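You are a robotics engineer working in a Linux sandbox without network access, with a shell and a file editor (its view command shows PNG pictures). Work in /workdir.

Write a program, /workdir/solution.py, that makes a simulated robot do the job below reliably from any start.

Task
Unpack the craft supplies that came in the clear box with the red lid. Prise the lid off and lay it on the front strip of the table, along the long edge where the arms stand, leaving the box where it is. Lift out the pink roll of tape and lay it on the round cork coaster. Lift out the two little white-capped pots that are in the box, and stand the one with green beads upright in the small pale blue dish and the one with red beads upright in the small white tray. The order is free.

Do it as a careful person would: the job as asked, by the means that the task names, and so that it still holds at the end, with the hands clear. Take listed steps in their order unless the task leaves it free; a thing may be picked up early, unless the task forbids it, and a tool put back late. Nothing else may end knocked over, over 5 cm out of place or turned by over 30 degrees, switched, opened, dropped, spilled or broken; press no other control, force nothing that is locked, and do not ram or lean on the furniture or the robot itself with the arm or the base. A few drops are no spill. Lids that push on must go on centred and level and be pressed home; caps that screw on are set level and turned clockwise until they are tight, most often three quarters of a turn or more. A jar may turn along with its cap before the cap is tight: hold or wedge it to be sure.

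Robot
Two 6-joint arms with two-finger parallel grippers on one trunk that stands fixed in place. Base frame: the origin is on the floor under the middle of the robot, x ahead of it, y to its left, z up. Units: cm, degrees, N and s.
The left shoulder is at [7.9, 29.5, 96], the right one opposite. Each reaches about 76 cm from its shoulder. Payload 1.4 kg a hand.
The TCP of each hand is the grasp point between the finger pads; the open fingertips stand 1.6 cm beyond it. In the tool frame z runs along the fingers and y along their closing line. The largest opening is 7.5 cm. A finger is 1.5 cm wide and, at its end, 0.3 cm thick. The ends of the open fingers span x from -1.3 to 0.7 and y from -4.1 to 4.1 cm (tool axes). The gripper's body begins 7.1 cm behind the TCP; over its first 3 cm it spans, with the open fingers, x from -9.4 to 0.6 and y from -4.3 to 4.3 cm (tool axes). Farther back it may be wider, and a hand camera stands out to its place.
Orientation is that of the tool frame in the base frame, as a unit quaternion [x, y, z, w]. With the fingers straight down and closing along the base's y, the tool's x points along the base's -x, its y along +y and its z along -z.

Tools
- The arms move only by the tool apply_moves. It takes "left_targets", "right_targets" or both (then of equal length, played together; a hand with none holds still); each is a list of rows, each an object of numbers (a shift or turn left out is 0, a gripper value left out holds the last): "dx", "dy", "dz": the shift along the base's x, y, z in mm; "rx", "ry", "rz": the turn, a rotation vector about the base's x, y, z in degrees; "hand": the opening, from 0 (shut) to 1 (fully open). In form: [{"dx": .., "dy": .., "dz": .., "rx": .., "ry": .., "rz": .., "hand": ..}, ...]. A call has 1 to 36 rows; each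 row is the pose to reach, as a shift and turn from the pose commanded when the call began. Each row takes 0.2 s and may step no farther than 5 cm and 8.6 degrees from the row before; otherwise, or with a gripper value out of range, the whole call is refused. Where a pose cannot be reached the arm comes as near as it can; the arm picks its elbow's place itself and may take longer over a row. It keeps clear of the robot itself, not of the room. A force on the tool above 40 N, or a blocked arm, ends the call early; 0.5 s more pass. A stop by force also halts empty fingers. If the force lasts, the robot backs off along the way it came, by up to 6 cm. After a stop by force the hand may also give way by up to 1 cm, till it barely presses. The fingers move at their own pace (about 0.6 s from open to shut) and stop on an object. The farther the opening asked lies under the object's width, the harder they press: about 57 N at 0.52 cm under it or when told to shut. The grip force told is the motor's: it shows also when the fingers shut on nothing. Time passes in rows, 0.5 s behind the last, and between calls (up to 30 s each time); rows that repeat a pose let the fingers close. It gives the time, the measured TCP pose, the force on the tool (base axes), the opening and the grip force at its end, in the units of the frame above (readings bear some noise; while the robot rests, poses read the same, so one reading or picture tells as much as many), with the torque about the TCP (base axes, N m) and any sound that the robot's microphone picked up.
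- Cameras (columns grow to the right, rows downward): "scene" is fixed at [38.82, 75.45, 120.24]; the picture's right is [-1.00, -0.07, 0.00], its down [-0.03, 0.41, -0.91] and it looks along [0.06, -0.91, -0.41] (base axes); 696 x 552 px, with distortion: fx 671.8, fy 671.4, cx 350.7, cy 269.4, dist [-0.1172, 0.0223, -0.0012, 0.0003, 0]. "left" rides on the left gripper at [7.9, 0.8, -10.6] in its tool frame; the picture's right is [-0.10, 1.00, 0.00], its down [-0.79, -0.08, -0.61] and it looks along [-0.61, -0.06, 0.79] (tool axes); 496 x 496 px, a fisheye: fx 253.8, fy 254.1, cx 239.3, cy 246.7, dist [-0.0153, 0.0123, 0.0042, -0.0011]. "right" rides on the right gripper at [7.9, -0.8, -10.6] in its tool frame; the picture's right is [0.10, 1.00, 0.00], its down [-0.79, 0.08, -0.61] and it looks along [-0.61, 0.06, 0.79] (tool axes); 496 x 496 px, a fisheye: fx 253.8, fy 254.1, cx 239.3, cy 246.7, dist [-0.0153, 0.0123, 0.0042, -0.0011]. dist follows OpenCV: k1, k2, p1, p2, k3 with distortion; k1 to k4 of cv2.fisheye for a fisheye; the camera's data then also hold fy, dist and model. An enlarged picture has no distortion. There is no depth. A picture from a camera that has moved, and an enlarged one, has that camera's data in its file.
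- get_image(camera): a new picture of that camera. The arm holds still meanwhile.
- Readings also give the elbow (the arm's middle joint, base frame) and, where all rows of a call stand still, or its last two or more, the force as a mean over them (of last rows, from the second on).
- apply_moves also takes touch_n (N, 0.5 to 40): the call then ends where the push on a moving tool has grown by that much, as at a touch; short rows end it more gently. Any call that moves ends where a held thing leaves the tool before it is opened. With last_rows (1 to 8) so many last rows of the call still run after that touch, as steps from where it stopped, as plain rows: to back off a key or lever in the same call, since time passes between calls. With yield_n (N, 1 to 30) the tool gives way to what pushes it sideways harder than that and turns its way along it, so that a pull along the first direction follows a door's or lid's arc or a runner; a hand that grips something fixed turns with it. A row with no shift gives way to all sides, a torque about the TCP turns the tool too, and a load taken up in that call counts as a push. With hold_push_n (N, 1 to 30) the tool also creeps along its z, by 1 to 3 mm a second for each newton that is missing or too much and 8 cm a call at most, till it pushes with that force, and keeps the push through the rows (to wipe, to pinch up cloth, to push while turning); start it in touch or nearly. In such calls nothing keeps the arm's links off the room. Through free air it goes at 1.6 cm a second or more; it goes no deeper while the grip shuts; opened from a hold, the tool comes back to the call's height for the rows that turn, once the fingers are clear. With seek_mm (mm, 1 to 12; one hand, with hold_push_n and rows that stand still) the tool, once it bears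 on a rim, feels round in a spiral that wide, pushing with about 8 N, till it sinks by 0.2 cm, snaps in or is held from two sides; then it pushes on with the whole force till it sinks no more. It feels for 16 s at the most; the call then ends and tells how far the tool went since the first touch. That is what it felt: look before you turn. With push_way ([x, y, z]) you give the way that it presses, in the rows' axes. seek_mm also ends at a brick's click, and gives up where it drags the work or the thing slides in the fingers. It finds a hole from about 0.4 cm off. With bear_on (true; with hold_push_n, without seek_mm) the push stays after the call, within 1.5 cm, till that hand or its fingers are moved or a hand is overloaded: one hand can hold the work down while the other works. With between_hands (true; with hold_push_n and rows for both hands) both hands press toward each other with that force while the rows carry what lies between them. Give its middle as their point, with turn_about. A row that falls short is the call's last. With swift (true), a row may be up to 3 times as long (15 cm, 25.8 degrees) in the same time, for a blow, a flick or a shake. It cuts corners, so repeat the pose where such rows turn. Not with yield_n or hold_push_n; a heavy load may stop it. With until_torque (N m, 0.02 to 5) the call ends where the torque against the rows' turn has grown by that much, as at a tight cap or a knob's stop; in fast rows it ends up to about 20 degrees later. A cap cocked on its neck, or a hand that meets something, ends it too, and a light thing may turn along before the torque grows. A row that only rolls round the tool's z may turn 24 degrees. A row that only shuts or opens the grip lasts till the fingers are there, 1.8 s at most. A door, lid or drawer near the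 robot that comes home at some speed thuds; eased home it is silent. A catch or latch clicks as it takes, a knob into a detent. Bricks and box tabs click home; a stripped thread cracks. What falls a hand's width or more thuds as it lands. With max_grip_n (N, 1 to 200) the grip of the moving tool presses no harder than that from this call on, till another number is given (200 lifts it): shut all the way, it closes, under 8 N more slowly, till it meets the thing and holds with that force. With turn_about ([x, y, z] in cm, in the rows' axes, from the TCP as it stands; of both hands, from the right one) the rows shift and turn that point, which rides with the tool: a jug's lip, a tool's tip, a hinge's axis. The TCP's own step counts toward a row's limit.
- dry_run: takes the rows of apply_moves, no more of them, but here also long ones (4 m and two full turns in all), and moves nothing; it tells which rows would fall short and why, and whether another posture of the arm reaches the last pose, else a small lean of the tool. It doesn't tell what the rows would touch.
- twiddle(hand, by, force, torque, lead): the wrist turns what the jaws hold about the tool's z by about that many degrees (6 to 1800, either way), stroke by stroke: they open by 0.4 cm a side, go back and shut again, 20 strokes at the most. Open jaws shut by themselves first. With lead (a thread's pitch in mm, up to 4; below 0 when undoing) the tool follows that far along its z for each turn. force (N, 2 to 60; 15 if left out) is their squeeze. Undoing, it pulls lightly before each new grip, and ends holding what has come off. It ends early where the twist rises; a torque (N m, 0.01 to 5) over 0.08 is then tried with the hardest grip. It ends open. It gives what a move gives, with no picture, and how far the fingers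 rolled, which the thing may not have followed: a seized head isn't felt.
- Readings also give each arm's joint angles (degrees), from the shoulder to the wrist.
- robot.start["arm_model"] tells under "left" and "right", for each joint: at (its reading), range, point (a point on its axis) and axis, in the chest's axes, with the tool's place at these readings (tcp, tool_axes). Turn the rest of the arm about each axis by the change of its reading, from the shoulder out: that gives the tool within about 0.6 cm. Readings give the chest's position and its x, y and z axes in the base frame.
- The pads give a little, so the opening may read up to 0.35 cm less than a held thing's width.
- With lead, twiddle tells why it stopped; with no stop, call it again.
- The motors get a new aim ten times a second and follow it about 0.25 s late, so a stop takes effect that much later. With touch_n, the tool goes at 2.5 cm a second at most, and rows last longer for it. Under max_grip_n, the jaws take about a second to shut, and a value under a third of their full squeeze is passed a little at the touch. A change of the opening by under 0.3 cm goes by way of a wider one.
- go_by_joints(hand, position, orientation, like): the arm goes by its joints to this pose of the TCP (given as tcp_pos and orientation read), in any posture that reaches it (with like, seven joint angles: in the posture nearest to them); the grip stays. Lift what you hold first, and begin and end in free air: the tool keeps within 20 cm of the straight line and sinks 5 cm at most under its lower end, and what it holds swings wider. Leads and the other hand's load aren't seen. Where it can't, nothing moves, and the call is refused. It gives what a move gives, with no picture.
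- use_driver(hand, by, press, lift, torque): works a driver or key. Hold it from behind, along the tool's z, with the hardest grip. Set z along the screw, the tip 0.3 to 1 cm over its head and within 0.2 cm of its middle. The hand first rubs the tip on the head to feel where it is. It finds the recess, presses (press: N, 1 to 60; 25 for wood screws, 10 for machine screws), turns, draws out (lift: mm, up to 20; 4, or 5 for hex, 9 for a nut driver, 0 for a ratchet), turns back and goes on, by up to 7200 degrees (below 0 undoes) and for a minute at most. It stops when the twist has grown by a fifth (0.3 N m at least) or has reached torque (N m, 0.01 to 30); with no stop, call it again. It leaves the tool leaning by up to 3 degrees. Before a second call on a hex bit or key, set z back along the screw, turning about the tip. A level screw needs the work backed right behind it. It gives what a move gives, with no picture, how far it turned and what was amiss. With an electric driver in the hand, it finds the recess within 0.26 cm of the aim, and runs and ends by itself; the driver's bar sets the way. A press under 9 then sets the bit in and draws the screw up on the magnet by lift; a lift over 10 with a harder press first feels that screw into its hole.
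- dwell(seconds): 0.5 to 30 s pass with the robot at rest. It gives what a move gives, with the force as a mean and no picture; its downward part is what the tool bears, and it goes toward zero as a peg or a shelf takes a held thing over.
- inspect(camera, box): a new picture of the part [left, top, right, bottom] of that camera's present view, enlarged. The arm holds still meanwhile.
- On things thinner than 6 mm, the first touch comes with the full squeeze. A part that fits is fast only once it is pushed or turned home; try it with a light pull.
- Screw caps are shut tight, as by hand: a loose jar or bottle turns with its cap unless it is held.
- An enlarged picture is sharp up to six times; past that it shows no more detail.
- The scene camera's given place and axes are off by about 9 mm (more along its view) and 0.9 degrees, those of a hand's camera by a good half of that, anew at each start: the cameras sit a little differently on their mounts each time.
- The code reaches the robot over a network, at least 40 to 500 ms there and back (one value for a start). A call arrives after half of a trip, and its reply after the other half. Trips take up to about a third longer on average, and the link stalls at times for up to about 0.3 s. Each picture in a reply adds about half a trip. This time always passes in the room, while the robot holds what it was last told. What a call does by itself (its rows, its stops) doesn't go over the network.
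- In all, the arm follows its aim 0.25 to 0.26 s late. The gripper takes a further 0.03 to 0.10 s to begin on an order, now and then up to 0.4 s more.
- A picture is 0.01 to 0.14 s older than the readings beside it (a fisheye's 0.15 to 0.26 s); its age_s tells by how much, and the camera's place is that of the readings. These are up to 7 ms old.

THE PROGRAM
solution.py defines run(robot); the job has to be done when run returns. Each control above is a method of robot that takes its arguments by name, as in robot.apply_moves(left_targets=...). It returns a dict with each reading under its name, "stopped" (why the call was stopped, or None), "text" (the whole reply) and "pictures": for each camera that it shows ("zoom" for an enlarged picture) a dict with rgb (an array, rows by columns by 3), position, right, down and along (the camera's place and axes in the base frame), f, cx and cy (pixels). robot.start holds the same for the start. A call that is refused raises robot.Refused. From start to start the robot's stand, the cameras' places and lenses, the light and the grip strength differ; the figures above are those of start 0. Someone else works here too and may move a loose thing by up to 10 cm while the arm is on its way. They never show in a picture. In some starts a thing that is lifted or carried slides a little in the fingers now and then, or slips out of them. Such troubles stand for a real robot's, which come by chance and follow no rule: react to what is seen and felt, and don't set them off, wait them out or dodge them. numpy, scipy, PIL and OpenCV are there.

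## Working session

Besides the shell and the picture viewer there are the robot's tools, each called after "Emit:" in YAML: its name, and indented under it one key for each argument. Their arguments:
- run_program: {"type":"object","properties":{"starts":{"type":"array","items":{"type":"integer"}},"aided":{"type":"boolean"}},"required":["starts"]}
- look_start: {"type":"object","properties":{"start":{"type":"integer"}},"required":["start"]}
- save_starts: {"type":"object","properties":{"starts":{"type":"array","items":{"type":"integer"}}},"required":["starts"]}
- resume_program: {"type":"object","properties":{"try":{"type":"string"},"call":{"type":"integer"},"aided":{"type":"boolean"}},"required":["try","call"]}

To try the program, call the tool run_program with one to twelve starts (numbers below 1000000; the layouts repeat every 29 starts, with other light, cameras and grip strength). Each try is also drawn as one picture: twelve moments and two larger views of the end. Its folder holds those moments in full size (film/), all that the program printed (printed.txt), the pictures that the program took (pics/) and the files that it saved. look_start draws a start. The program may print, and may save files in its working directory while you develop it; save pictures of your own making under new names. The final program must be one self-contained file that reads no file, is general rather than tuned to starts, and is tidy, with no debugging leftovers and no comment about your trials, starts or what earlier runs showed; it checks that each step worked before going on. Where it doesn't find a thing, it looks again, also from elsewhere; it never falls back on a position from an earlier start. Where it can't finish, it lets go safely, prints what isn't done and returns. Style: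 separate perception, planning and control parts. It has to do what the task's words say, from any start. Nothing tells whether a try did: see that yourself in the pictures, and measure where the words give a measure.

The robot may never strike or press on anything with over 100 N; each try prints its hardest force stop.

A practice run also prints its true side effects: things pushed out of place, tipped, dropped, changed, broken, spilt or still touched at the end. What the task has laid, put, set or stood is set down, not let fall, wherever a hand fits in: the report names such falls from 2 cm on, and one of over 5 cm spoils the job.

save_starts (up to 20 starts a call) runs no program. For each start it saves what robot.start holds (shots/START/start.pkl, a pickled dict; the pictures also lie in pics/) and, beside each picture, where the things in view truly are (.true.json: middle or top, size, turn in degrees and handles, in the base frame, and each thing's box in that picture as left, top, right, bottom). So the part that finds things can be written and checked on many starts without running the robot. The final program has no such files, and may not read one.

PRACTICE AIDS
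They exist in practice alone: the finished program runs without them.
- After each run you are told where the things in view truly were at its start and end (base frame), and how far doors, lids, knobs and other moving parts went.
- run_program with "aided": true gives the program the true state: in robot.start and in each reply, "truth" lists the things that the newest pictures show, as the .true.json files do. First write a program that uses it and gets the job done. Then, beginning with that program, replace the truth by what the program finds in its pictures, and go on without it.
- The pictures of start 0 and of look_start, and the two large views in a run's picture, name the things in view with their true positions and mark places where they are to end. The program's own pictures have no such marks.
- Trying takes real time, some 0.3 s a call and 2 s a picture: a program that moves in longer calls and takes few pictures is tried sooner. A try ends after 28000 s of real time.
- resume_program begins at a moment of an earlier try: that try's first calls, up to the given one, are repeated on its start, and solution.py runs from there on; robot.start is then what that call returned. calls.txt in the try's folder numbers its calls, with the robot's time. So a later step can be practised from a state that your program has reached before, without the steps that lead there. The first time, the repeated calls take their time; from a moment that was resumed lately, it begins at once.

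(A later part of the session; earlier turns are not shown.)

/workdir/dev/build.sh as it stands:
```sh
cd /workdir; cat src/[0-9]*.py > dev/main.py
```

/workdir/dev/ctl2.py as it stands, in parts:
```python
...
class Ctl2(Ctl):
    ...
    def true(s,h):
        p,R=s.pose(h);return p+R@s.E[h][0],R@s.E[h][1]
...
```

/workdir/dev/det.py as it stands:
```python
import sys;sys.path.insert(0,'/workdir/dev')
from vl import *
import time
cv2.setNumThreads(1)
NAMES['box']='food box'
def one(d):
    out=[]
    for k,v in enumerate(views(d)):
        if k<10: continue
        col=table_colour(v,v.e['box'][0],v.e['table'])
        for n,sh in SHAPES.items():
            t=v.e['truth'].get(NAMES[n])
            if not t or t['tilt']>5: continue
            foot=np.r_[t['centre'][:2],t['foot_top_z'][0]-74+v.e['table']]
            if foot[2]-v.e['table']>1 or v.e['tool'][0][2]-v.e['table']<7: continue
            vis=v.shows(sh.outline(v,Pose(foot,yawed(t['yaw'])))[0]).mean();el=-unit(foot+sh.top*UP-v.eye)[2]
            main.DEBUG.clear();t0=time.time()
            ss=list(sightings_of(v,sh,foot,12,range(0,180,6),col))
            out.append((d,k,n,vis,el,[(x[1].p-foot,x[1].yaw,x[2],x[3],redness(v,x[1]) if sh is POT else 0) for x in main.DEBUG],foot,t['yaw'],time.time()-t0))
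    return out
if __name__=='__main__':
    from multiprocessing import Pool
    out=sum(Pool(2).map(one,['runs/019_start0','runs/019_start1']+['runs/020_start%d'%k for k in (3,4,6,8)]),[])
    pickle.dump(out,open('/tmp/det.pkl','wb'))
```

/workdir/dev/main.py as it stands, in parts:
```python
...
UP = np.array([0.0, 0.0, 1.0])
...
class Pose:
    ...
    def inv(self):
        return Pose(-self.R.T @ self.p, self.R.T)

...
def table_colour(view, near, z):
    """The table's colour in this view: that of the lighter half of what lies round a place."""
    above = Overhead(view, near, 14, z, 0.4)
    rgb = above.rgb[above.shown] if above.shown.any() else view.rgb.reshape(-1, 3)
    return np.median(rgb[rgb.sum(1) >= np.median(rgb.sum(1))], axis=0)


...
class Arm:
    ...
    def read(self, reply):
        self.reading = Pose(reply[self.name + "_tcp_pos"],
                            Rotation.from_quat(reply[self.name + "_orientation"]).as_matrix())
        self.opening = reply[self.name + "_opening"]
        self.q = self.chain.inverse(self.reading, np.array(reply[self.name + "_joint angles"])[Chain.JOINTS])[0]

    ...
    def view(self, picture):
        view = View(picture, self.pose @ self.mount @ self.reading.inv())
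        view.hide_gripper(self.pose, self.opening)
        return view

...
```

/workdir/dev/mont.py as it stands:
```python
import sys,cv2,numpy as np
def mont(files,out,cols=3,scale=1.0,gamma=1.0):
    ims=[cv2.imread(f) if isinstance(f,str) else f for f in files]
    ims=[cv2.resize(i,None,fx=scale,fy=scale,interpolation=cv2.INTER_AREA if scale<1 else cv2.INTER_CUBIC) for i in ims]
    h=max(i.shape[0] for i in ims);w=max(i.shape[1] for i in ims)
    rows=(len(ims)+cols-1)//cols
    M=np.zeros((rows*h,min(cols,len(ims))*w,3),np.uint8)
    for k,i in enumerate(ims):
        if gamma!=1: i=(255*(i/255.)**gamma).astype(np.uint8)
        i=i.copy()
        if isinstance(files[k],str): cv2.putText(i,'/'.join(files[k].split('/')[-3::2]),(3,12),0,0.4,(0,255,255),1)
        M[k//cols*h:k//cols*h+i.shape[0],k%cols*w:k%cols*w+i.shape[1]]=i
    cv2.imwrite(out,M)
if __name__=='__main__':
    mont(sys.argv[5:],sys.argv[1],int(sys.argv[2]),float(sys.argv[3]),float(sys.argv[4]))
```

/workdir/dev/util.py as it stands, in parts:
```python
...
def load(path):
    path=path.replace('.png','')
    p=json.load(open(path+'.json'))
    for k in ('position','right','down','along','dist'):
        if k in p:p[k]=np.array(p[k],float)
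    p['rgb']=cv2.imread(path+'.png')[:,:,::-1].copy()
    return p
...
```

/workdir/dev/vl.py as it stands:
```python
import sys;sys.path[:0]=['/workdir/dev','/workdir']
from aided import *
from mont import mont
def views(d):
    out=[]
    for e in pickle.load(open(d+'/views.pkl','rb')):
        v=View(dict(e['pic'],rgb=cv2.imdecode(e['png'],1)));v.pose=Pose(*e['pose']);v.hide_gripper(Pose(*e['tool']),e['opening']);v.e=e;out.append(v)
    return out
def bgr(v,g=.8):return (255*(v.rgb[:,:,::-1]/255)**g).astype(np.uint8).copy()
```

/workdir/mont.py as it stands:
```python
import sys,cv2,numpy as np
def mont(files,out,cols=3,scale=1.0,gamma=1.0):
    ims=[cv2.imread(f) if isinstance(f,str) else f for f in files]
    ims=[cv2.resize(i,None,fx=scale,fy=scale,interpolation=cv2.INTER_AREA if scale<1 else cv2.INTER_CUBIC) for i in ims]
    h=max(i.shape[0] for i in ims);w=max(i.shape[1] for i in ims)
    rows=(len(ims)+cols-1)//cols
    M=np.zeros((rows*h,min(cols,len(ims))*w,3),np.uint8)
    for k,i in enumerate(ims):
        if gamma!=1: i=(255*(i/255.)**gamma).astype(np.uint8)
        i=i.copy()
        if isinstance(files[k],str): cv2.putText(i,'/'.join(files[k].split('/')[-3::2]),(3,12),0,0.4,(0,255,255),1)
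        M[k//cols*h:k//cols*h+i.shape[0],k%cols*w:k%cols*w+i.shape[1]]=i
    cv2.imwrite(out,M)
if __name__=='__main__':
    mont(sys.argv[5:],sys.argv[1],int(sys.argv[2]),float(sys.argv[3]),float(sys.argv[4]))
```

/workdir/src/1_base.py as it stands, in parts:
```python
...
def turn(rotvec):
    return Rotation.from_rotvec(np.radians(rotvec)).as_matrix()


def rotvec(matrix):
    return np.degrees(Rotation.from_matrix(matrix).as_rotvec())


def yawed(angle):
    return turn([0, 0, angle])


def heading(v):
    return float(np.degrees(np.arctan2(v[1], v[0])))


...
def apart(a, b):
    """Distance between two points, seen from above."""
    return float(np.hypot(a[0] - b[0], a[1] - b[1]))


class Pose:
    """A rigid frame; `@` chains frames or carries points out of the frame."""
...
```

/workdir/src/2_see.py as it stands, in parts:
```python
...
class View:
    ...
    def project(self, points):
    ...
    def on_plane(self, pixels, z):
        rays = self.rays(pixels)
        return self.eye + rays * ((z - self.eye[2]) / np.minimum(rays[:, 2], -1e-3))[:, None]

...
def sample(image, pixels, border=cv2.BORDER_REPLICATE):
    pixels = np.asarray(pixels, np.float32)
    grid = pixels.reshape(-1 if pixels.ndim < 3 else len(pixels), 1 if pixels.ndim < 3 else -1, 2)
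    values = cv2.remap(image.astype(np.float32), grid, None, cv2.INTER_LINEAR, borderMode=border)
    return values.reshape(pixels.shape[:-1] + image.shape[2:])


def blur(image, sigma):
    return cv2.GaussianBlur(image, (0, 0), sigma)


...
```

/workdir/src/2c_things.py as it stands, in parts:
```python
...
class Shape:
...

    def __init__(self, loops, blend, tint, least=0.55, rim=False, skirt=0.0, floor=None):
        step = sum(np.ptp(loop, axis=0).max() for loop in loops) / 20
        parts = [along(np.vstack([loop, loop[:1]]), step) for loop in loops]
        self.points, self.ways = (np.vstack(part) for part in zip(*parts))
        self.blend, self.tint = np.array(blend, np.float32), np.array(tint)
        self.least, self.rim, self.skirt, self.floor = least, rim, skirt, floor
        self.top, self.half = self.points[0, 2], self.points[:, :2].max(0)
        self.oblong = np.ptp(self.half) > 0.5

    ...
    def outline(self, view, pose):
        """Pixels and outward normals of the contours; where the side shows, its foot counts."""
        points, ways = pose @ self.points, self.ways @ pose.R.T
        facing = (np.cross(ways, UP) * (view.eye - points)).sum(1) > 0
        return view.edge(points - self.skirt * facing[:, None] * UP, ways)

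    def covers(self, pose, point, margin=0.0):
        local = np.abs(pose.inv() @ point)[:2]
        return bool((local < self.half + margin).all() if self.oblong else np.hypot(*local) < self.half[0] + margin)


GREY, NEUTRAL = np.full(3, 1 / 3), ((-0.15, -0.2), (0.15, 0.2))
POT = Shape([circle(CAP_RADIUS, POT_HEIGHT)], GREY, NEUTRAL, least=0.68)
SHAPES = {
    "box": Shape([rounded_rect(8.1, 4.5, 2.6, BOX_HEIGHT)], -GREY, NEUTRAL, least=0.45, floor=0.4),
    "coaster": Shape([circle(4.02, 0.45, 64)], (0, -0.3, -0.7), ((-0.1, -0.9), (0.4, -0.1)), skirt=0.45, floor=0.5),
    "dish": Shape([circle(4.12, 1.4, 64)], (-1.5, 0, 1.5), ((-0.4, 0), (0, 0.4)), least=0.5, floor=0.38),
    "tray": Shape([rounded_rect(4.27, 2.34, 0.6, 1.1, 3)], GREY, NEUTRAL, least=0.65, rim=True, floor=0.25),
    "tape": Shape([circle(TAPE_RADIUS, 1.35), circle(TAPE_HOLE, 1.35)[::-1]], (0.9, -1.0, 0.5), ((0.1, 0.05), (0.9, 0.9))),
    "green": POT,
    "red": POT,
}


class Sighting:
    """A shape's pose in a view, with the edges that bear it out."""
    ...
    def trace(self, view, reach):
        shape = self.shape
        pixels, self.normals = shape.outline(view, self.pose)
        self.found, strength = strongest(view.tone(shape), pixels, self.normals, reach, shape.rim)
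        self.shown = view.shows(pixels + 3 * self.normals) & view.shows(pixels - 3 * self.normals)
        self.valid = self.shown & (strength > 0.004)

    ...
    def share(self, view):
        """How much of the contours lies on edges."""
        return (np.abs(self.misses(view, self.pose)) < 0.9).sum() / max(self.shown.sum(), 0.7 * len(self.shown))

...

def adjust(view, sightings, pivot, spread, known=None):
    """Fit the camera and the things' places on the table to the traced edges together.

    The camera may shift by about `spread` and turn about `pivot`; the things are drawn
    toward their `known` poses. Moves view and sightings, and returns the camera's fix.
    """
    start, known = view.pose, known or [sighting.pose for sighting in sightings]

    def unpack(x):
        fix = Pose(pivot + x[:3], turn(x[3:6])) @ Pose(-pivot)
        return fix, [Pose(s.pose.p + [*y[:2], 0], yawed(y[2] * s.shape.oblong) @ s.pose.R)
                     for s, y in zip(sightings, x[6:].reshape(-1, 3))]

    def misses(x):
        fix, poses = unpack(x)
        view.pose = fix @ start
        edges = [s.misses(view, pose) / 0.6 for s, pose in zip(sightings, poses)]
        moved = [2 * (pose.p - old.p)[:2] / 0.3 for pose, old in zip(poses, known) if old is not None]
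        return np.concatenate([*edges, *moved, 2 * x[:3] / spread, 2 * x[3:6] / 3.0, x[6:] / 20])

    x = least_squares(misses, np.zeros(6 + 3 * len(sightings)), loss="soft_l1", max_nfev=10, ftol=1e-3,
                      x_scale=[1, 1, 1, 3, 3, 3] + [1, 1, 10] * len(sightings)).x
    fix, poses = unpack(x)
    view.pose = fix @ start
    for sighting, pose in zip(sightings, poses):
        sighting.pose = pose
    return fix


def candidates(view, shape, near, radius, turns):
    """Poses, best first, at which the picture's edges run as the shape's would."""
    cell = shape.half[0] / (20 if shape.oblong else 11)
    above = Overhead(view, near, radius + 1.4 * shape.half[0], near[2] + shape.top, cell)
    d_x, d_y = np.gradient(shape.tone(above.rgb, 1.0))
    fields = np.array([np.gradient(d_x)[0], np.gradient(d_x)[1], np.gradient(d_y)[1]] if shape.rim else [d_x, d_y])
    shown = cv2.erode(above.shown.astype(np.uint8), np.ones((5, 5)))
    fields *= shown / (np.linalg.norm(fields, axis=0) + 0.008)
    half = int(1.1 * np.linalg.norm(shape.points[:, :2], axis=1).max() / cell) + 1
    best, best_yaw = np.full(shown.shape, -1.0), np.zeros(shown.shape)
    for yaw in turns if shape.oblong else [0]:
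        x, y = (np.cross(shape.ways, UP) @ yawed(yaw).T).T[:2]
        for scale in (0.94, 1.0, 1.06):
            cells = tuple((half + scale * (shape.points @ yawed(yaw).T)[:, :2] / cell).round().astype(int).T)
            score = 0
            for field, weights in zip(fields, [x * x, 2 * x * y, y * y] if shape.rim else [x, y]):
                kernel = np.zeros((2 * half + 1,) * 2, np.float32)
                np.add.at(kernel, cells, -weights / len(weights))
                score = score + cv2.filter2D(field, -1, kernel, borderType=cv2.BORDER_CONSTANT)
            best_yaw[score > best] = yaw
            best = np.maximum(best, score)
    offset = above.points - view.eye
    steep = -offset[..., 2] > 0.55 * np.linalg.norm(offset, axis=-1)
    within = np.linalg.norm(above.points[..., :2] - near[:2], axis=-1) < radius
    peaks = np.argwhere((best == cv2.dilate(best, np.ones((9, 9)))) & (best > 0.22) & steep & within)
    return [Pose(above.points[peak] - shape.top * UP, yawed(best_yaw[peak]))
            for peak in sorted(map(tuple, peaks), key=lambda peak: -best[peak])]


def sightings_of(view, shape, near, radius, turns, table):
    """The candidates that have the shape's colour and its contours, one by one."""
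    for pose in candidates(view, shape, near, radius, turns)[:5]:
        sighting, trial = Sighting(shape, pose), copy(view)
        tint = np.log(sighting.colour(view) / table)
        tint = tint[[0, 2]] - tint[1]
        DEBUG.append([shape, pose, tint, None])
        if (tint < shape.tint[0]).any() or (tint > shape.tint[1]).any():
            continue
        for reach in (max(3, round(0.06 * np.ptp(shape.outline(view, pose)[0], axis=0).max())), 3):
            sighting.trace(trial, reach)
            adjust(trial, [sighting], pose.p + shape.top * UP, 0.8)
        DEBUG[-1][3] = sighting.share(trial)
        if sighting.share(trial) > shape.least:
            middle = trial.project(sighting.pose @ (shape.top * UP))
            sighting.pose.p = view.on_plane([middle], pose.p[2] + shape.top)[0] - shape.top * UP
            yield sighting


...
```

View /tmp/m.png

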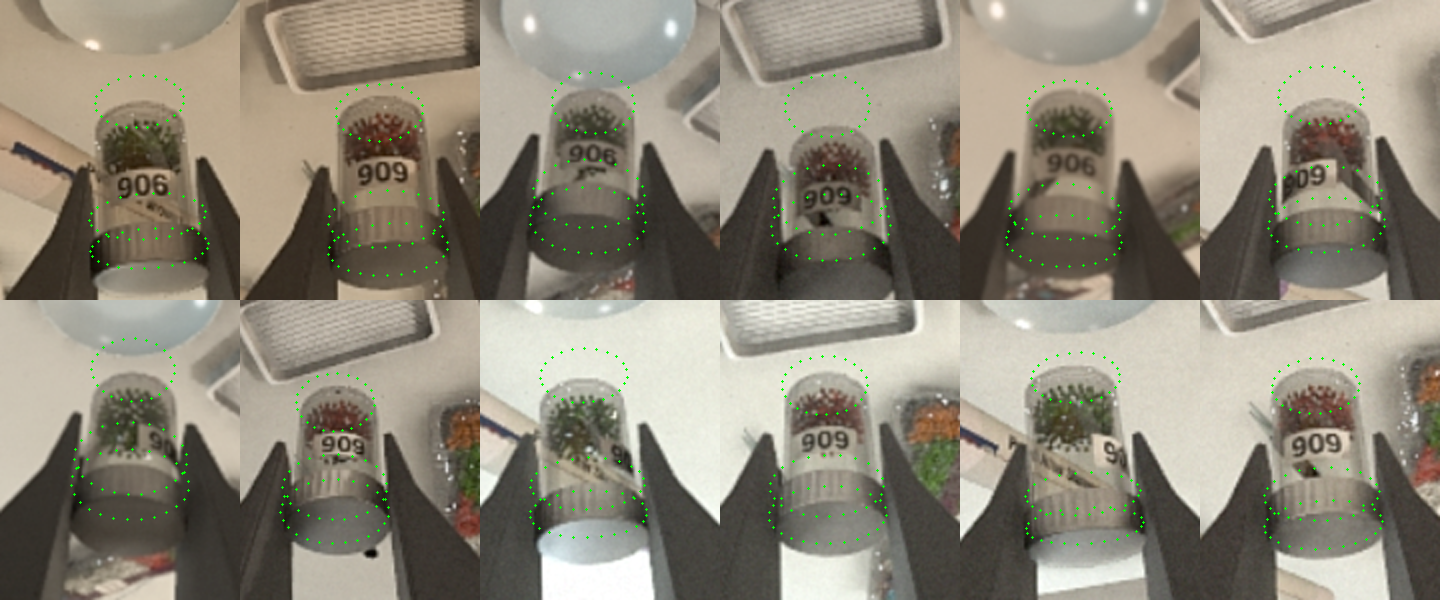

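```bash
cd /workdir && python - <<'E'
s=open('src/2c_things.py').read()
a=s.index('def adjust');b=s.index('def candidates')
s=s[:a]+'''def adjust(view, sightings, pivot, spread, known=()):
    """Fit the camera and the things' places on the table to the traced edges together.

    The camera may shift by about `spread` and turn about `pivot`; the things are drawn toward
    their `known` poses, if any. Moves the view and the sightings, and returns the camera's fix.
    """
    start = view.pose

    def unpack(x):
        fix = Pose(pivot + x[:3], turn(x[3:6])) @ Pose(-pivot)
        return fix, [Pose(s.pose.p + [*y[:2], 0], yawed(y[2] * s.shape.oblong) @ s.pose.R)
                     for s, y in zip(sightings, x[6:].reshape(-1, 3))]

    def misses(x):
        fix, poses = unpack(x)
        view.pose = fix @ start
        edges = [tempered(s.misses(view, pose) / 0.7) for s, pose in zip(sightings, poses)]
        moved = [3 * tempered((pose.p - old.p)[:2] / 0.4) for pose, old in zip(poses, known) if old]
        return np.concatenate([*edges, *moved, 2 * x[:3] / spread, x[3:6] / 1.5, x[6:] / 20])

    x = least_squares(misses, np.zeros(6 + 3 * len(sightings)), max_nfev=10, ftol=1e-3,
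                      x_scale=[1, 1, 1, 3, 3, 3] + [1, 1, 10] * len(sightings)).x
    fix, poses = unpack(x)
    view.pose = fix @ start
    for sighting, pose in zip(sightings, poses):
        sighting.pose = pose
    return fix


def tempered(misses):
    """Misses as they count in a fit: large ones count for less."""
    return misses / (1 + misses * misses) ** 0.3


'''+s[b:]
a=s.index('def sightings_of')
s=s[:a]+'''def sightings_of(view, shape, poses, table, least):
    """Those of the poses at which the view has the shape's colour and contours, fitted."""
    for pose in poses:
        sighting, trial = Sighting(shape, pose), copy(view)
        tint = np.log(sighting.colour(view) / table)
        tint = tint[[0, 2]] - tint[1]
        if (tint < shape.tint[0]).any() or (tint > shape.tint[1]).any():
            continue
        for reach in (max(3, round(0.06 * np.ptp(shape.outline(view, pose)[0], axis=0).max())), 3):
            sighting.trace(trial, reach)
            adjust(trial, [sighting], pose.p + shape.top * UP, 1.2)
        if sighting.share(trial) > least:
            middle = trial.project(sighting.pose @ (shape.top * UP))
            sighting.pose.p = view.on_plane([middle], pose.p[2] + shape.top)[0] - shape.top * UP
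            yield sighting


def beads(view, foot, table):
    """How red (about 0.2 for red beads, 0 for green) and how light the inside of a pot looks."""
    facing = heading(view.eye - foot)
    side = [yawed(facing + angle) @ [1.1, 0, z] for angle in range(-60, 61, 10) for z in np.arange(0.6, 3.3, 0.2)]
    rgb = (sample(blur(view.rgb, 1.0), view.project(foot + side)) + 3) / (table + 3)
    darkest = rgb[rgb[:, 2] <= np.percentile(rgb[:, 2], 35)]
    return float(np.median(np.log(darkest[:, 0] / darkest[:, 1]))), float(np.median(darkest[:, 2]))


class Scene:
    """The table's height and the things on it, each by the pose of its foot as last seen."""

    def __init__(self, table):
        self.table = table
        self.things = {}

    def __getitem__(self, name):
        return self.things[name]

    def colour(self, view):
        return table_colour(view, self["box"].p, self.table)

    def holder(self, point):
        """The name of what a thing at this point stands in or on, or None."""
        return next((name for name, pose in self.things.items()
                     if SHAPES[name].floor and SHAPES[name].covers(pose, point)), None)

    def floor(self, point):
        holder = self.holder(point)
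        return np.array([*point[:2], self.table + (SHAPES[holder].floor if holder else 0)])

    def swap_pots(self):
        self.things["green"], self.things["red"] = self["red"], self["green"]

    def search(self, view, name, widely, colour, taken):
        """A sighting of a thing where it was or else, if `widely`, farther off; or None."""
        shape, last = SHAPES[name], self.things.get(name)
        searches = [(last.p, 2.2 if shape is POT else 4, last.yaw + np.array([-6, 0, 6]), 0)] if last else []
        if widely:
            near = last.p if last else self["box"].p + (0 if shape.floor else SHAPES["box"].floor * UP)
            searches.append((near, 15 if last else 32 if shape.floor else 8, range(0, 180, 6), 0.08))
        for near, radius, turns, stricter in searches:
            poses = [pose for pose in candidates(view, shape, near, radius, turns)
                     if all(apart(pose.p, other) > 2.4 for other in taken)]
            for sighting in sightings_of(view, shape, poses[:5 if stricter else 2], colour, shape.least + stricter):
                if shape is not POT or not stricter or beads(view, sighting.pose.p, colour)[1] < 0.5:
                    if not shape.floor:
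                        sighting.pose.p = self.floor(sighting.pose.p)
                    return sighting
        return None

    def update(self, view, pivot, wanted, held=None):
        """Take in a view. All things in it serve to correct its camera, but only the wanted ones
        are searched for widely. Returns the camera's fix and the names of what was seen."""
        colour, fix, seen = self.colour(view), Pose(), {}
        for group in (("coaster", "dish", "tray", "tape"), POTS):
            count = len(seen)
            for name in sorted(set(group) - {held}, key=lambda name: (name in wanted, name)):
                taken = [seen[other].pose.p for other in POTS if name in POTS and other in seen]
                sighting = self.search(view, name, name in wanted, colour, taken)
                if sighting:
                    seen[name] = sighting
            if len(seen) > count:
                for reach in (4, 3):
                    fix = adjust(view, list(seen.values()), pivot, 0.4, [self.things.get(name) for name in seen]) @ fix
                    for sighting in seen.values():
                        sighting.trace(view, reach)
        box = self.search(view, "box", False, colour, []) if "box" in wanted else None
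        self.things.update({name: sighting.pose for name, sighting in {**seen, "box": box}.items() if sighting})
        return fix, set(seen)
'''
s=s.replace('''    "green": POT,
    "red": POT,
}
''','''    "green": POT,
    "red": POT,
}
POTS = ("green", "red")
''')
s=s.replace("def __init__(self, loops, blend, tint, least=0.55, rim=False, skirt=0.0, floor=None):","def __init__(self, loops, blend, tint, least=0.55, faint=0.006, rim=False, skirt=0.0, floor=None):")
s=s.replace("self.least, self.rim, self.skirt, self.floor = least, rim, skirt, floor","self.least, self.faint, self.rim, self.skirt, self.floor = least, faint, rim, skirt, floor")
s=s.replace("strength > 0.004","strength > shape.faint").replace("least=0.65, rim=True","least=0.6, faint=0.015, rim=True").replace("least=0.45, floor=0.4","least=0.55, floor=0.4").replace("((-0.4, 0), (0, 0.4))","((-0.4, -0.04), (-0.01, 0.4))").replace("least=0.68","least=0.65")
open('src/2c_things.py','w').write(s)
E
sh dev/build.sh
cat > dev/replay.py <<'E'
from det import *
def one(d):
    vs=views(d);sc=Scene(vs[10].e['table']);sc.things['box']=Pose(*vs[10].e['box']);err={};L=[]
    for k,v in enumerate(vs):
        if k<10 or v.e['tool'][0][2]-sc.table<7: continue
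        cam=v.e['cam'];T0=Pose(*v.e['tool']);T=T0@err.get(cam,Pose());v.pose=T@T0.inv()@v.pose
        tr={n:v.e['truth'].get(NAMES[n]) for n in SHAPES}
        held=next((n for n in('green','red','tape') if tr[n] and tr[n]['foot_top_z'][0]>75.2),None)
        if held: sc.things[held]=Pose(sc.floor(sc[dict(green='dish',red='tray',tape='coaster')[held]].p))
        want=set(SHAPES) if k<11 else [n for n in SHAPES if n not in sc.things]
        t0=time.time();fix,seen=sc.update(v,T.p,want,held)
        if k==10 and {'green','red'}<=seen:
            r=[beads(v,sc[n].p,sc.colour(v)) for n in POTS]
            if r[0][0]>r[1][0]:sc.swap_pots()
            L.append(str(np.array(r)))
        err[cam]=T0.inv()@fix@T
        ns=[n for n in seen if tr[n]]+['box']*(k==10)
        s=''
        if len(ns)>=2:
            A=np.array([complex(*sc[n].p[:2]) for n in ns]);B=np.array([complex(*tr[n]['centre'][:2]) for n in ns]);a=A-A.mean();b=B-B.mean();r=(a.conj()*b).sum();r/=abs(r)
            s=' '.join('%s%.2f'%(n[:2],x) for n,x in sorted(zip(ns,abs(a*r-b))))
        else: s=str(ns)
        L.append('%s %d %s %.1fs %s %s | %s'%(d[-1],k,cam[0],time.time()-t0,((fix@T).p-T.p).round(1),rotvec(fix.R).round(0),s))
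    return L
from multiprocessing import Pool
for L in Pool(2).map(one,sys.argv[1:]):print('\n'.join(L))
E
export OMP_NUM_THREADS=1 OPENBLAS_NUM_THREADS=1; python dev/replay.py runs/019_start1 runs/020_start6 runs/020_start8
```

```text
[[0.07 0.42]
 [0.14 0.39]]
1 10 l 3.3s [ 0.   0.  -1.3] [-1.  1. -0.] | bo0.02 co0.14 di0.04 gr0.08 re0.06 ta0.03 tr0.04
1 11 l 0.6s [-0.5 -0.   0.2] [-0. -0. -0.] | co0.05 di0.07 re0.09 tr0.03
1 12 r 0.7s [-0.2  0.  -0.6] [ 1. -1.  3.] | co0.12 di0.05 gr0.08 re0.02 tr0.04
1 13 r 0.5s [ 0.2 -0.6 -0.1] [-1.  0.  0.] | co0.06 di0.10 gr0.08 re0.03 ta0.07
1 14 r 0.3s [ 0.1  0.  -0. ] [1. 1. 0.] | gr0.00 re0.05 ta0.05
1 16 r 0.5s [-0.2  0.1 -0. ] [-0. -1. -0.] | co0.16 re0.42 ta0.50 tr1.02
1 17 r 0.4s [-0.2  0.3  0. ] [0. 1. 1.] | co0.08 di0.06 re0.01 tr0.03
1 18 r 0.5s [ 0.1 -0.1  0.1] [0. 1. 0.] | co0.03 di0.07 re0.04 tr0.02
1 19 r 0.5s [-0.1 -0.1 -0.1] [ 0. -1. -0.] | co0.08 di0.06 gr0.02 re0.02 tr0.02
1 20 l 0.7s [ 0.8  0.2 -0.1] [-0.  0.  0.] | co0.03 di0.08 gr0.09 re0.12 ta0.02 tr0.01
1 21 l 0.4s [-0.1 -0.1  0. ] [-0.  0. -0.] | co0.14 re0.16 ta0.02
1 23 l 0.3s [-0.1  0.  -0.1] [ 0. -0. -0.] | co0.07 ta0.06 tr0.01
1 24 l 0.4s [-0.4  0.1  0.5] [-0.  1.  0.] | co0.07 di0.06 gr0.15 tr0.11
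1 25 l 0.2s [-0.   0.1 -0.1] [-0. -0.  0.] | di0.02 tr0.02
1 26 l 0.5s [-0.1  0.1  0.1] [0. 1. 1.] | di0.13 gr0.22 re0.20 tr0.10
1 27 r 0.4s [-0.4 -0.7  0.2] [ 1.  1. -0.] | di0.07 gr0.11 ta0.06 tr0.06
1 28 r 0.2s [-0.1  0.1  0. ] [-0. -0.  0.] | di0.03 ta0.03
[[0.09 0.38]
 [0.08 0.39]]
6 10 l 3.4s [ 0.   0.  -0.2] [ 0. -0. -0.] | bo0.27 co0.10 di0.06 gr4.58 re4.64 ta0.07 tr0.12
6 11 l 0.3s [-0.  -0.7  0.2] [-0.  1. -0.] | co0.02 di0.06 tr0.05
6 12 r 0.2s [0. 0. 0.] [0. 0. 0.] | []
6 13 l 0.5s [-0.3 -0.5 -0.3] [-1.  2.  1.] | co0.06 di0.05 gr4.64 re4.60 ta0.02
6 14 l 0.4s [-0.1 -0.1  0. ] [ 0. -0. -0.] | co1.02 re2.67 ta2.00
6 16 l 0.3s [ 0.   0.1 -0.1] [-1.  0. -0.] | co0.07 di0.06 ta0.04
6 17 l 0.4s [ 0.6 -0.1  0.4] [-2. -3. -1.] | co0.02 di0.09 tr0.10
6 18 l 0.4s [ 0.   0.1 -0.1] [0. 1. 0.] | co0.04 di0.14 tr0.15
6 19 l 0.6s [-0.   0.1  0. ] [-0. -0.  0.] | co0.05 di0.11 gr0.03 tr0.13
6 20 l 0.6s [-0.1  0.1 -0.2] [-0.  0.  0.] | co0.02 di0.09 gr0.06 ta0.02 tr0.05
6 21 l 0.2s [ 0.  -0.   0.1] [-0. -0. -0.] | co0.01 ta0.01
6 23 l 0.4s [-0.   0.1 -0.1] [0. 0. 0.] | co0.02 di0.08 ta0.04 tr0.05
6 24 l 0.4s [0.6 0.1 0.3] [-1. -0. -1.] | di0.10 gr0.13 tr0.14
6 25 l 0.2s [ 0.1 -0.1  0. ] [0. 0. 0.] | di0.04 tr0.04
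6 26 l 0.4s [-0.2  0.1 -0. ] [-0.  0.  1.] | di0.14 gr0.19 re0.19 tr0.08
6 27 r 0.6s [ 0.4 -0.1 -0.8] [-0. -2. -5.] | di0.30 gr0.42 ta0.45 tr1.17
6 28 r 0.2s [0.1 0.3 0.2] [-2.  0.  1.] | di0.04 ta0.04
6 30 r 0.1s [-0.1 -0.  -0.1] [-1. -0. -0.] | ['dish']
6 31 r 0.2s [0.1 0.5 1.1] [ 4. -5.  0.] | ['coaster']
6 33 r 0.3s [0.4 0.  1. ] [-0. -0. -3.] | co0.05 di0.14 ta0.10
[[0.06 0.39]
 [0.08 0.39]]
8 10 l 3.2s [ 0.   0.  -0.3] [ 1. -1. -0.] | bo0.95 co0.23 di0.19 gr0.12 re0.08 ta0.12 tr0.26
8 11 l 0.3s [-0.  -0.3  0.4] [-0.  1. -1.] | co0.03 di0.04 tr0.02
8 12 r 0.4s [ 0.5  0.6 -0.4] [-1. -1.  0.] | co0.07 di0.07 re0.02 tr0.02
8 13 l 0.5s [ 0.3  0.1 -0.2] [-0.  2.  2.] | co0.05 di0.04 gr0.03 re0.05 ta0.04
8 14 l 0.3s [ 0.1 -0.2 -0.2] [ 0. -1. -1.] | co0.15 ta0.15
8 16 l 0.4s [-0.2  0.4 -0. ] [-1.  1.  0.] | co0.06 di0.08 re0.01 ta0.02
8 17 l 0.5s [-0.4  0.3  0.2] [-1. -0. -2.] | co0.02 di0.05 re0.06 tr0.05
8 18 l 0.4s [ 0.   0.1 -0. ] [-0.  0. -0.] | di0.11 re0.08 tr0.05
8 19 l 0.5s [0.1 0.  0. ] [0. 0. 0.] | co0.04 di0.09 gr0.10 re0.09 tr0.09
8 20 l 0.6s [ 0.2 -0.  -0.1] [-0. -0.  0.] | co0.01 di0.08 gr0.09 re0.12 ta0.02 tr0.05
8 21 l 0.2s [ 0.1 -0.2 -0.1] [2. 0. 1.] | re0.09 ta0.09
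8 23 l 0.3s [-0.1  0.3 -0.1] [-2. -1. -1.] | co0.12 di0.45 ta0.54 tr0.67
8 24 l 0.3s [-1.   0.1  0.5] [-1.  1.  5.] | di0.12 gr0.14 tr0.09
8 25 l 0.2s [-0.1  0.1 -0.1] [ 0. -0.  0.] | di0.02 tr0.02
8 26 l 0.3s [ 0.1 -0.   0.3] [ 0. -0.  0.] | di0.11 gr0.14 tr0.09
8 27 r 0.5s [ 0.8 -0.4  0.1] [-3.  1.  0.] | di0.27 gr0.26 ta0.39 tr0.60
8 28 r 0.2s [-0.2  0.1  0.1] [-0. -0.  0.] | di0.04 ta0.04
8 30 r 0.1s [-0.  0. -0.] [-1. -0.  0.] | ['dish']
8 31 r 0.2s [ 0.4  0.7 -0. ] [ 1. -3. -1.] | co0.09 di0.09
8 33 r 0.3s [ 0.  -0.1  0. ] [-1.  0. -1.] | co0.12 di0.12
```

```bash
cd /workdir && cat > dev/t.py <<'E'
from det import *
vs=views('runs/020_start8')
for k in range(24,34):
    v=vs[k];t=v.e['truth'][NAMES['red']];print(k,v.e['cam'],v.e['tool'][0],v.e['opening'],t['centre'],t['tilt'],t['foot_top_z'])
E
python dev/t.py; ls runs/020_start8; tail -32 runs/020_start8/calls.txt | cut -c1-150 | head -12; tail -8 runs/020_start8/notes.txt
```

```text
24 left [61.31 13.9  85.21] 2.97 [61.8, 13.5, 83.9] 1 [81.7, 86.2]
25 left [61.49 13.68 81.11] 2.97 [62.0, 13.5, 79.8] 1 [77.5, 82.1]
26 left [61.63 13.59 85.48] 4.79 [62.0, 12.7, 84.3] 4 [81.9, 86.7]
27 right [43.59  1.63 87.3 ] 2.54 [28.1, 31.6, 95.0] 23 [92.3, 97.6]
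28 right [43.62  1.32 83.31] 2.54 [28.1, 31.6, 95.0] 23 [92.3, 97.6]
29 right [43.49  1.34 76.38] 2.54 [28.1, 31.6, 95.0] 23 [92.3, 97.6]
30 right [43.88  1.53 83.65] 0.99 [28.1, 31.7, 95.0] 23 [92.3, 97.6]
31 right [ 58.22 -11.54  83.52] 0.96 [28.1, 31.7, 95.0] 23 [92.3, 97.6]
32 right [ 58.01 -11.42  79.17] 0.96 [28.1, 31.7, 94.9] 23 [92.3, 97.6]
33 right [ 58.03 -11.49  83.25] 2.48 [28.1, 31.7, 94.9] 23 [92.3, 97.6]
calls.txt
film
film.png
notes.txt
pics
printed.txt
solution.py
views.pkl
104 146.1 s apply_moves
105 147.0 s apply_moves
106 148.7 s apply_moves
107 150.5 s apply_moves
108 150.7 s get_image
109 155.6 s apply_moves
110 159.7 s apply_moves
111 159.9 s get_image
112 161.2 s apply_moves
113 161.4 s get_image
114 164.2 s apply_moves
115 164.4 s get_image
grasp red left 0 25 0.14
down [0.09 0.02 0.14]
grip 3.00
feel 0.60 [ 0.02 -0.01 -0.17] True
grasp tape right 90 20 0.52
down [-0.16 -0.02  0.41]
grip 0.99
feel 0.60 [-0.05  0.1   0.35] True
```

```bash
cd /workdir && grep -n get_image runs/020_start8/calls.txt | sed -n '25,28p'; sed -n '108,122p' runs/020_start8/calls.txt; cat > solution.py <<'E'
import numpy as np,cv2
def run(robot):
    def st(tag,r=None):
        p=robot.get_image(camera='left');t=[t for t in p['truth'] if t['name']=='pot of red drills']
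        print(tag,r and (r['left_tcp_pos'],r['left_opening'],r['left_ft_force'],r['stopped']),t and (t[0]['centre'],t[0]['tilt']))
    mv=lambda rows,**k:robot.apply_moves(left_targets=rows,**k)
    st('start',robot.start)
    z=robot.inspect(camera='left',box=[170,160,310,300]);cv2.imwrite('z0.png',z['pictures']['zoom']['rgb'][:,:,::-1])
    st('open',mv([dict(hand=4.8/7.5)]*4))
    z=robot.inspect(camera='left',box=[170,160,310,300]);cv2.imwrite('z1.png',z['pictures']['zoom']['rgb'][:,:,::-1])
    st('up',mv([dict(dz=10),dict(dz=20)]))
    st('down',mv([dict(dz=-10),dict(dz=-20)]))
    st('shut',mv([dict(hand=0)]*4,max_grip_n=10))
    st('open',mv([dict(hand=4.8/7.5)]*4))
    st('up',mv([dict(dz=10),dict(dz=20)]))
E
```

```text
96:96 137.5 s get_image
100:100 141.1 s get_image
108:108 150.7 s get_image
111:111 159.9 s get_image
108 150.7 s get_image
109 155.6 s apply_moves
110 159.7 s apply_moves
111 159.9 s get_image
112 161.2 s apply_moves
113 161.4 s get_image
114 164.2 s apply_moves
115 164.4 s get_image
116 166.7 s apply_moves
117 168.9 s apply_moves
118 169.8 s apply_moves
119 170.7 s apply_moves
120 170.9 s get_image
121 174.2 s apply_moves
122 174.5 s get_image
```

Emit:
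resume_program:
  try: "020_start8"
  call: 105
  aided: true

```text
start 8: the program ran to its end; ended at 160 s after 15 calls; force stops 0; side effects: drill pot red/cap is still touched; picture: runs/021_start8/film.png
truly, at the start (base frame, cm): food box middle [46.0, 2.0, 77.0], turned 0.0 degrees; roll of washi tape middle [41.5, 2.0, 75.1], turned -90.0 degrees; round cork coaster middle [58.0, -10.0, 74.2], turned -90.0 degrees; pot of green drills middle [46.2, 2.0, 76.6], turned -90.0 degrees; small glazed dish middle [60.2, 2.2, 74.8], turned -90.0 degrees; pot of red drills middle [50.8, 2.0, 76.6], turned -90.0 degrees; white drill tray middle [62.0, 13.5, 74.5], turned -96.0 degrees; lid middle [46.0, 2.0, 79.9], turned 0.0 degrees; pink drill pen middle [57.0, 12.5, 74.6], turned -87.0 degrees; lid of the clear wax pot middle [59.8, 24.0, 75.4], turned -90.0 degrees; piece of pink wax middle [59.8, 24.0, 74.8], turned -40.0 degrees; clear wax pot middle [59.8, 24.0, 74.7], turned -90.0 degrees; blue drill pen middle [58.5, -30.0, 74.6], turned -102.0 degrees; lid of the clear wax pot middle [61.5, 28.5, 75.4], turned -90.0 degrees; piece of pink wax middle [61.5, 28.5, 74.8], turned -65.0 degrees; clear wax pot middle [61.5, 28.5, 74.7], turned -90.0 degrees
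truly, at the end (base frame, cm): food box middle [46.6, 1.9, 77.0], turned 0.0 degrees; roll of washi tape middle [42.1, 1.9, 75.1], turned -90.0 degrees; round cork coaster middle [58.0, -10.0, 74.2], turned -90.0 degrees; pot of green drills middle [59.9, 2.0, 76.6], turned -169.0 degrees; small glazed dish middle [60.2, 2.2, 74.8], turned -90.0 degrees; pot of red drills middle [61.3, 12.9, 77.4], turned -106.0 degrees; white drill tray middle [62.0, 13.5, 74.5], turned -96.0 degrees; lid of the pot of red drills middle [61.2, 12.8, 79.4], turned -106.0 degrees; pink drill pen middle [57.0, 12.5, 74.6], turned -87.0 degrees; multi-placer of the pink drill pen middle [57.3, 6.5, 74.4], turned -87.0 degrees; lid of the clear wax pot middle [59.8, 24.0, 75.4], turned -90.0 degrees; piece of pink wax middle [59.8, 24.0, 74.8], turned -40.0 degrees; clear wax pot middle [59.8, 24.0, 74.7], turned -90.0 degrees; lid of the pot of green drills middle [59.9, 2.0, 78.7], turned -169.0 degrees; lid of the clear wax pot middle [61.5, 28.5, 75.4], turned -90.0 degrees; piece of pink wax middle [61.5, 28.5, 74.8], turned -65.0 degrees
truly, parts that move: upper arm of the tweezers turns from 0 (shut) to 3 (open) degrees: -0 at the start, -0 to -0 on the way, -0 at the end
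start ([61.38, 13.37, 78.25], 2.97, [-6.5, 2.4, -0.5], None) ([61.9, 13.5, 76.7], 1)
open ([61.51, 13.3, 78.28], 4.79, [2.9, 0.2, 0.6], None) ([61.9, 12.7, 76.8], 4)
up ([61.11, 13.43, 79.1], 4.79, [-1.7, 1.2, -2.5], None) ([61.5, 12.8, 77.6], 3)
down ([61.62, 13.29, 78.51], 4.79, [-6.3, 1.7, 1.0], None) ([62.0, 12.6, 77.1], 4)
shut ([61.38, 13.38, 78.16], 3.0, [-3.4, 0.5, -0.4], None) ([62.0, 13.6, 76.7], 4)
open ([61.5, 13.33, 78.44], 4.79, [-5.3, 1.1, 0.2], None) ([61.9, 12.7, 77.0], 4)
up ([60.95, 13.51, 78.9], 4.79, [-4.6, 0.9, -1.8], None) ([61.3, 12.9, 77.4], 3)
```

```bash
cd /workdir && python mont.py /tmp/m.png 2 1.2 0.7 runs/021_start8/z0.png runs/021_start8/z1.png
```

```text
(no output)
```

View /tmp/m.png

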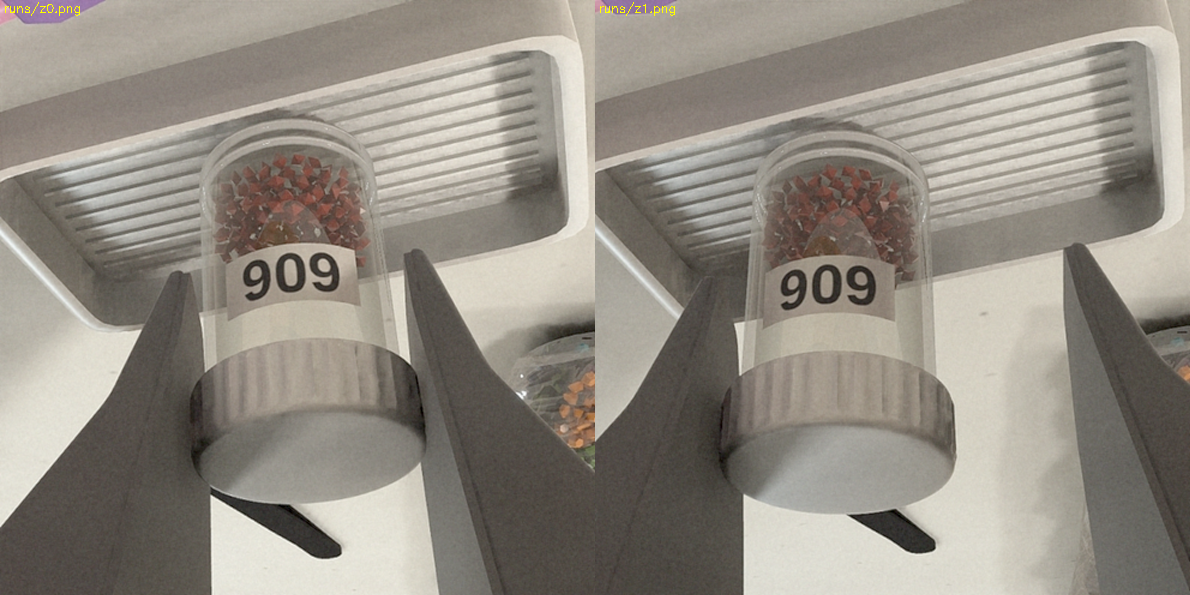

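```bash
cd /workdir && cat > solution.py <<'E'
import numpy as np,cv2
def run(robot):
    def st(tag,r=None):
        p=robot.get_image(camera='left');t=[t for t in p['truth'] if t['name']=='pot of red drills']
        print(tag,r and (r['left_tcp_pos'],r['left_opening'],r['left_ft_force'],r['stopped']),t and (t[0]['centre'],t[0]['tilt'],t[0]['yaw']))
    mv=lambda rows,**k:robot.apply_moves(left_targets=rows,**k)
    st('open',mv([dict(hand=4.8/7.5)]*4))
    for d in (8,8,8):
        st('press',mv([dict(dz=-d/2),dict(dz=-d)]))
    st('back',mv([dict(dz=12),dict(dz=24)]))
    st('open more',mv([dict(hand=6/7.5)]*4))
    st('up',mv([dict(dz=10),dict(dz=25)]))
E
```

```text
(no output)
```

Emit:
resume_program:
  try: "020_start8"
  call: 105
  aided: true

```text
start 8: the program ran to its end; ended at 159 s after 14 calls; force stops 0; side effects: none; picture: runs/022_start8/film.png
truly, at the start (base frame, cm): food box middle [46.0, 2.0, 77.0], turned 0.0 degrees; roll of washi tape middle [41.5, 2.0, 75.1], turned -90.0 degrees; round cork coaster middle [58.0, -10.0, 74.2], turned -90.0 degrees; pot of green drills middle [46.2, 2.0, 76.6], turned -90.0 degrees; small glazed dish middle [60.2, 2.2, 74.8], turned -90.0 degrees; pot of red drills middle [50.8, 2.0, 76.6], turned -90.0 degrees; white drill tray middle [62.0, 13.5, 74.5], turned -96.0 degrees; lid middle [46.0, 2.0, 79.9], turned 0.0 degrees; pink drill pen middle [57.0, 12.5, 74.6], turned -87.0 degrees; lid of the clear wax pot middle [59.8, 24.0, 75.4], turned -90.0 degrees; piece of pink wax middle [59.8, 24.0, 74.8], turned -40.0 degrees; clear wax pot middle [59.8, 24.0, 74.7], turned -90.0 degrees; blue drill pen middle [58.5, -30.0, 74.6], turned -102.0 degrees; lid of the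 clear wax pot middle [61.5, 28.5, 75.4], turned -90.0 degrees; piece of pink wax middle [61.5, 28.5, 74.8], turned -65.0 degrees; clear wax pot middle [61.5, 28.5, 74.7], turned -90.0 degrees
truly, at the end (base frame, cm): food box middle [46.6, 1.9, 77.0], turned 0.0 degrees; roll of washi tape middle [42.1, 1.9, 75.1], turned -90.0 degrees; round cork coaster middle [58.0, -10.0, 74.2], turned -90.0 degrees; pot of green drills middle [59.9, 2.0, 76.6], turned -169.0 degrees; small glazed dish middle [60.2, 2.2, 74.8], turned -90.0 degrees; pot of red drills middle [62.3, 12.7, 76.5], turned -106.0 degrees; white drill tray middle [62.1, 13.5, 74.5], turned -96.0 degrees; lid of the pot of red drills middle [62.3, 12.7, 78.6], turned -106.0 degrees; pink drill pen middle [57.0, 12.5, 74.6], turned -87.0 degrees; multi-placer of the pink drill pen middle [57.3, 6.5, 74.4], turned -87.0 degrees; lid of the clear wax pot middle [59.8, 24.0, 75.4], turned -90.0 degrees; piece of pink wax middle [59.8, 24.0, 74.8], turned -40.0 degrees; clear wax pot middle [59.8, 24.0, 74.7], turned -90.0 degrees; lid of the pot of green drills middle [59.9, 2.0, 78.7], turned -169.0 degrees; lid of the clear wax pot middle [61.5, 28.5, 75.4], turned -90.0 degrees; piece of pink wax middle [61.5, 28.5, 74.8], turned -65.0 degrees
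open ([61.5, 13.32, 78.26], 4.79, [3.5, -1.6, 0.2], None) ([61.9, 12.7, 76.8], 4, -107.0)
press ([61.61, 13.27, 78.04], 4.79, [-0.8, -0.1, 0.0], None) ([62.0, 12.7, 76.6], 4, -107.0)
press ([61.87, 13.16, 77.94], 4.79, [-3.3, 1.2, 2.1], None) ([62.2, 12.6, 76.6], 4, -106.0)
press ([61.8, 13.26, 76.9], 4.79, [1.0, 0.0, 1.8], None) ([62.3, 12.7, 76.5], 0, -106.0)
back ([60.95, 13.62, 76.94], 4.79, [6.6, -3.0, -3.1], None) ([62.3, 12.7, 76.5], 0, -106.0)
open more ([61.15, 13.48, 77.35], 5.97, [-0.3, 0.5, -2.1], None) ([62.3, 12.7, 76.5], 0, -106.0)
up ([61.03, 13.47, 79.77], 5.97, [7.3, -3.3, -2.5], None) ([62.3, 12.7, 76.5], 0, -106.0)
```

```bash
cd /workdir && python - <<'E'
import json,glob,collections
c=collections.Counter()
for f in glob.glob('shots/*/pics/*.true.json'):
    d=json.load(open(f))
    if isinstance(d,dict): 
        c.update(d.keys()); d=d.get('things',[])
    for t in d: c[t['name']]+=1
print(c)
E
cat start0/pics/000_left.json | head -c 600; ls start0/pics
```

```text
Counter({'lid of the clear wax pot': 168, 'piece of pink wax': 165, 'clear wax pot': 144, 'time_s': 87, 'things': 87, 'food box': 87, 'roll of washi tape': 87, 'round cork coaster': 87, 'pot of green drills': 87, 'small glazed dish': 87, 'pot of red drills': 87, 'white drill tray': 87, 'lid': 87, 'pink drill pen': 87, 'blue drill pen': 57, 'multi-placer of the pink drill pen': 39, 'multi-placer of the blue drill pen': 12, 'green drill tray': 6, 'cream drawstring pouch': 6, 'red flat-backed gem': 3, 'green flat-backed gem': 3, 'blue flat-backed gem': 3})
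{"position": [25.39, 21.94, 108.88], "right": [0.1003, 0.995, 0.0038], "down": [0.7843, -0.0813, 0.615], "along": [0.6123, -0.0587, -0.7885], "f": 253.8, "cx": 239.3, "cy": 246.7, "fy": 254.1, "dist": [-0.0153, 0.0123, 0.0042, -0.0011], "model": "fisheye", "age_s": 0.201}000_left.json
000_left.png
000_right.json
000_right.png
000_scene.json
000_scene.png
```

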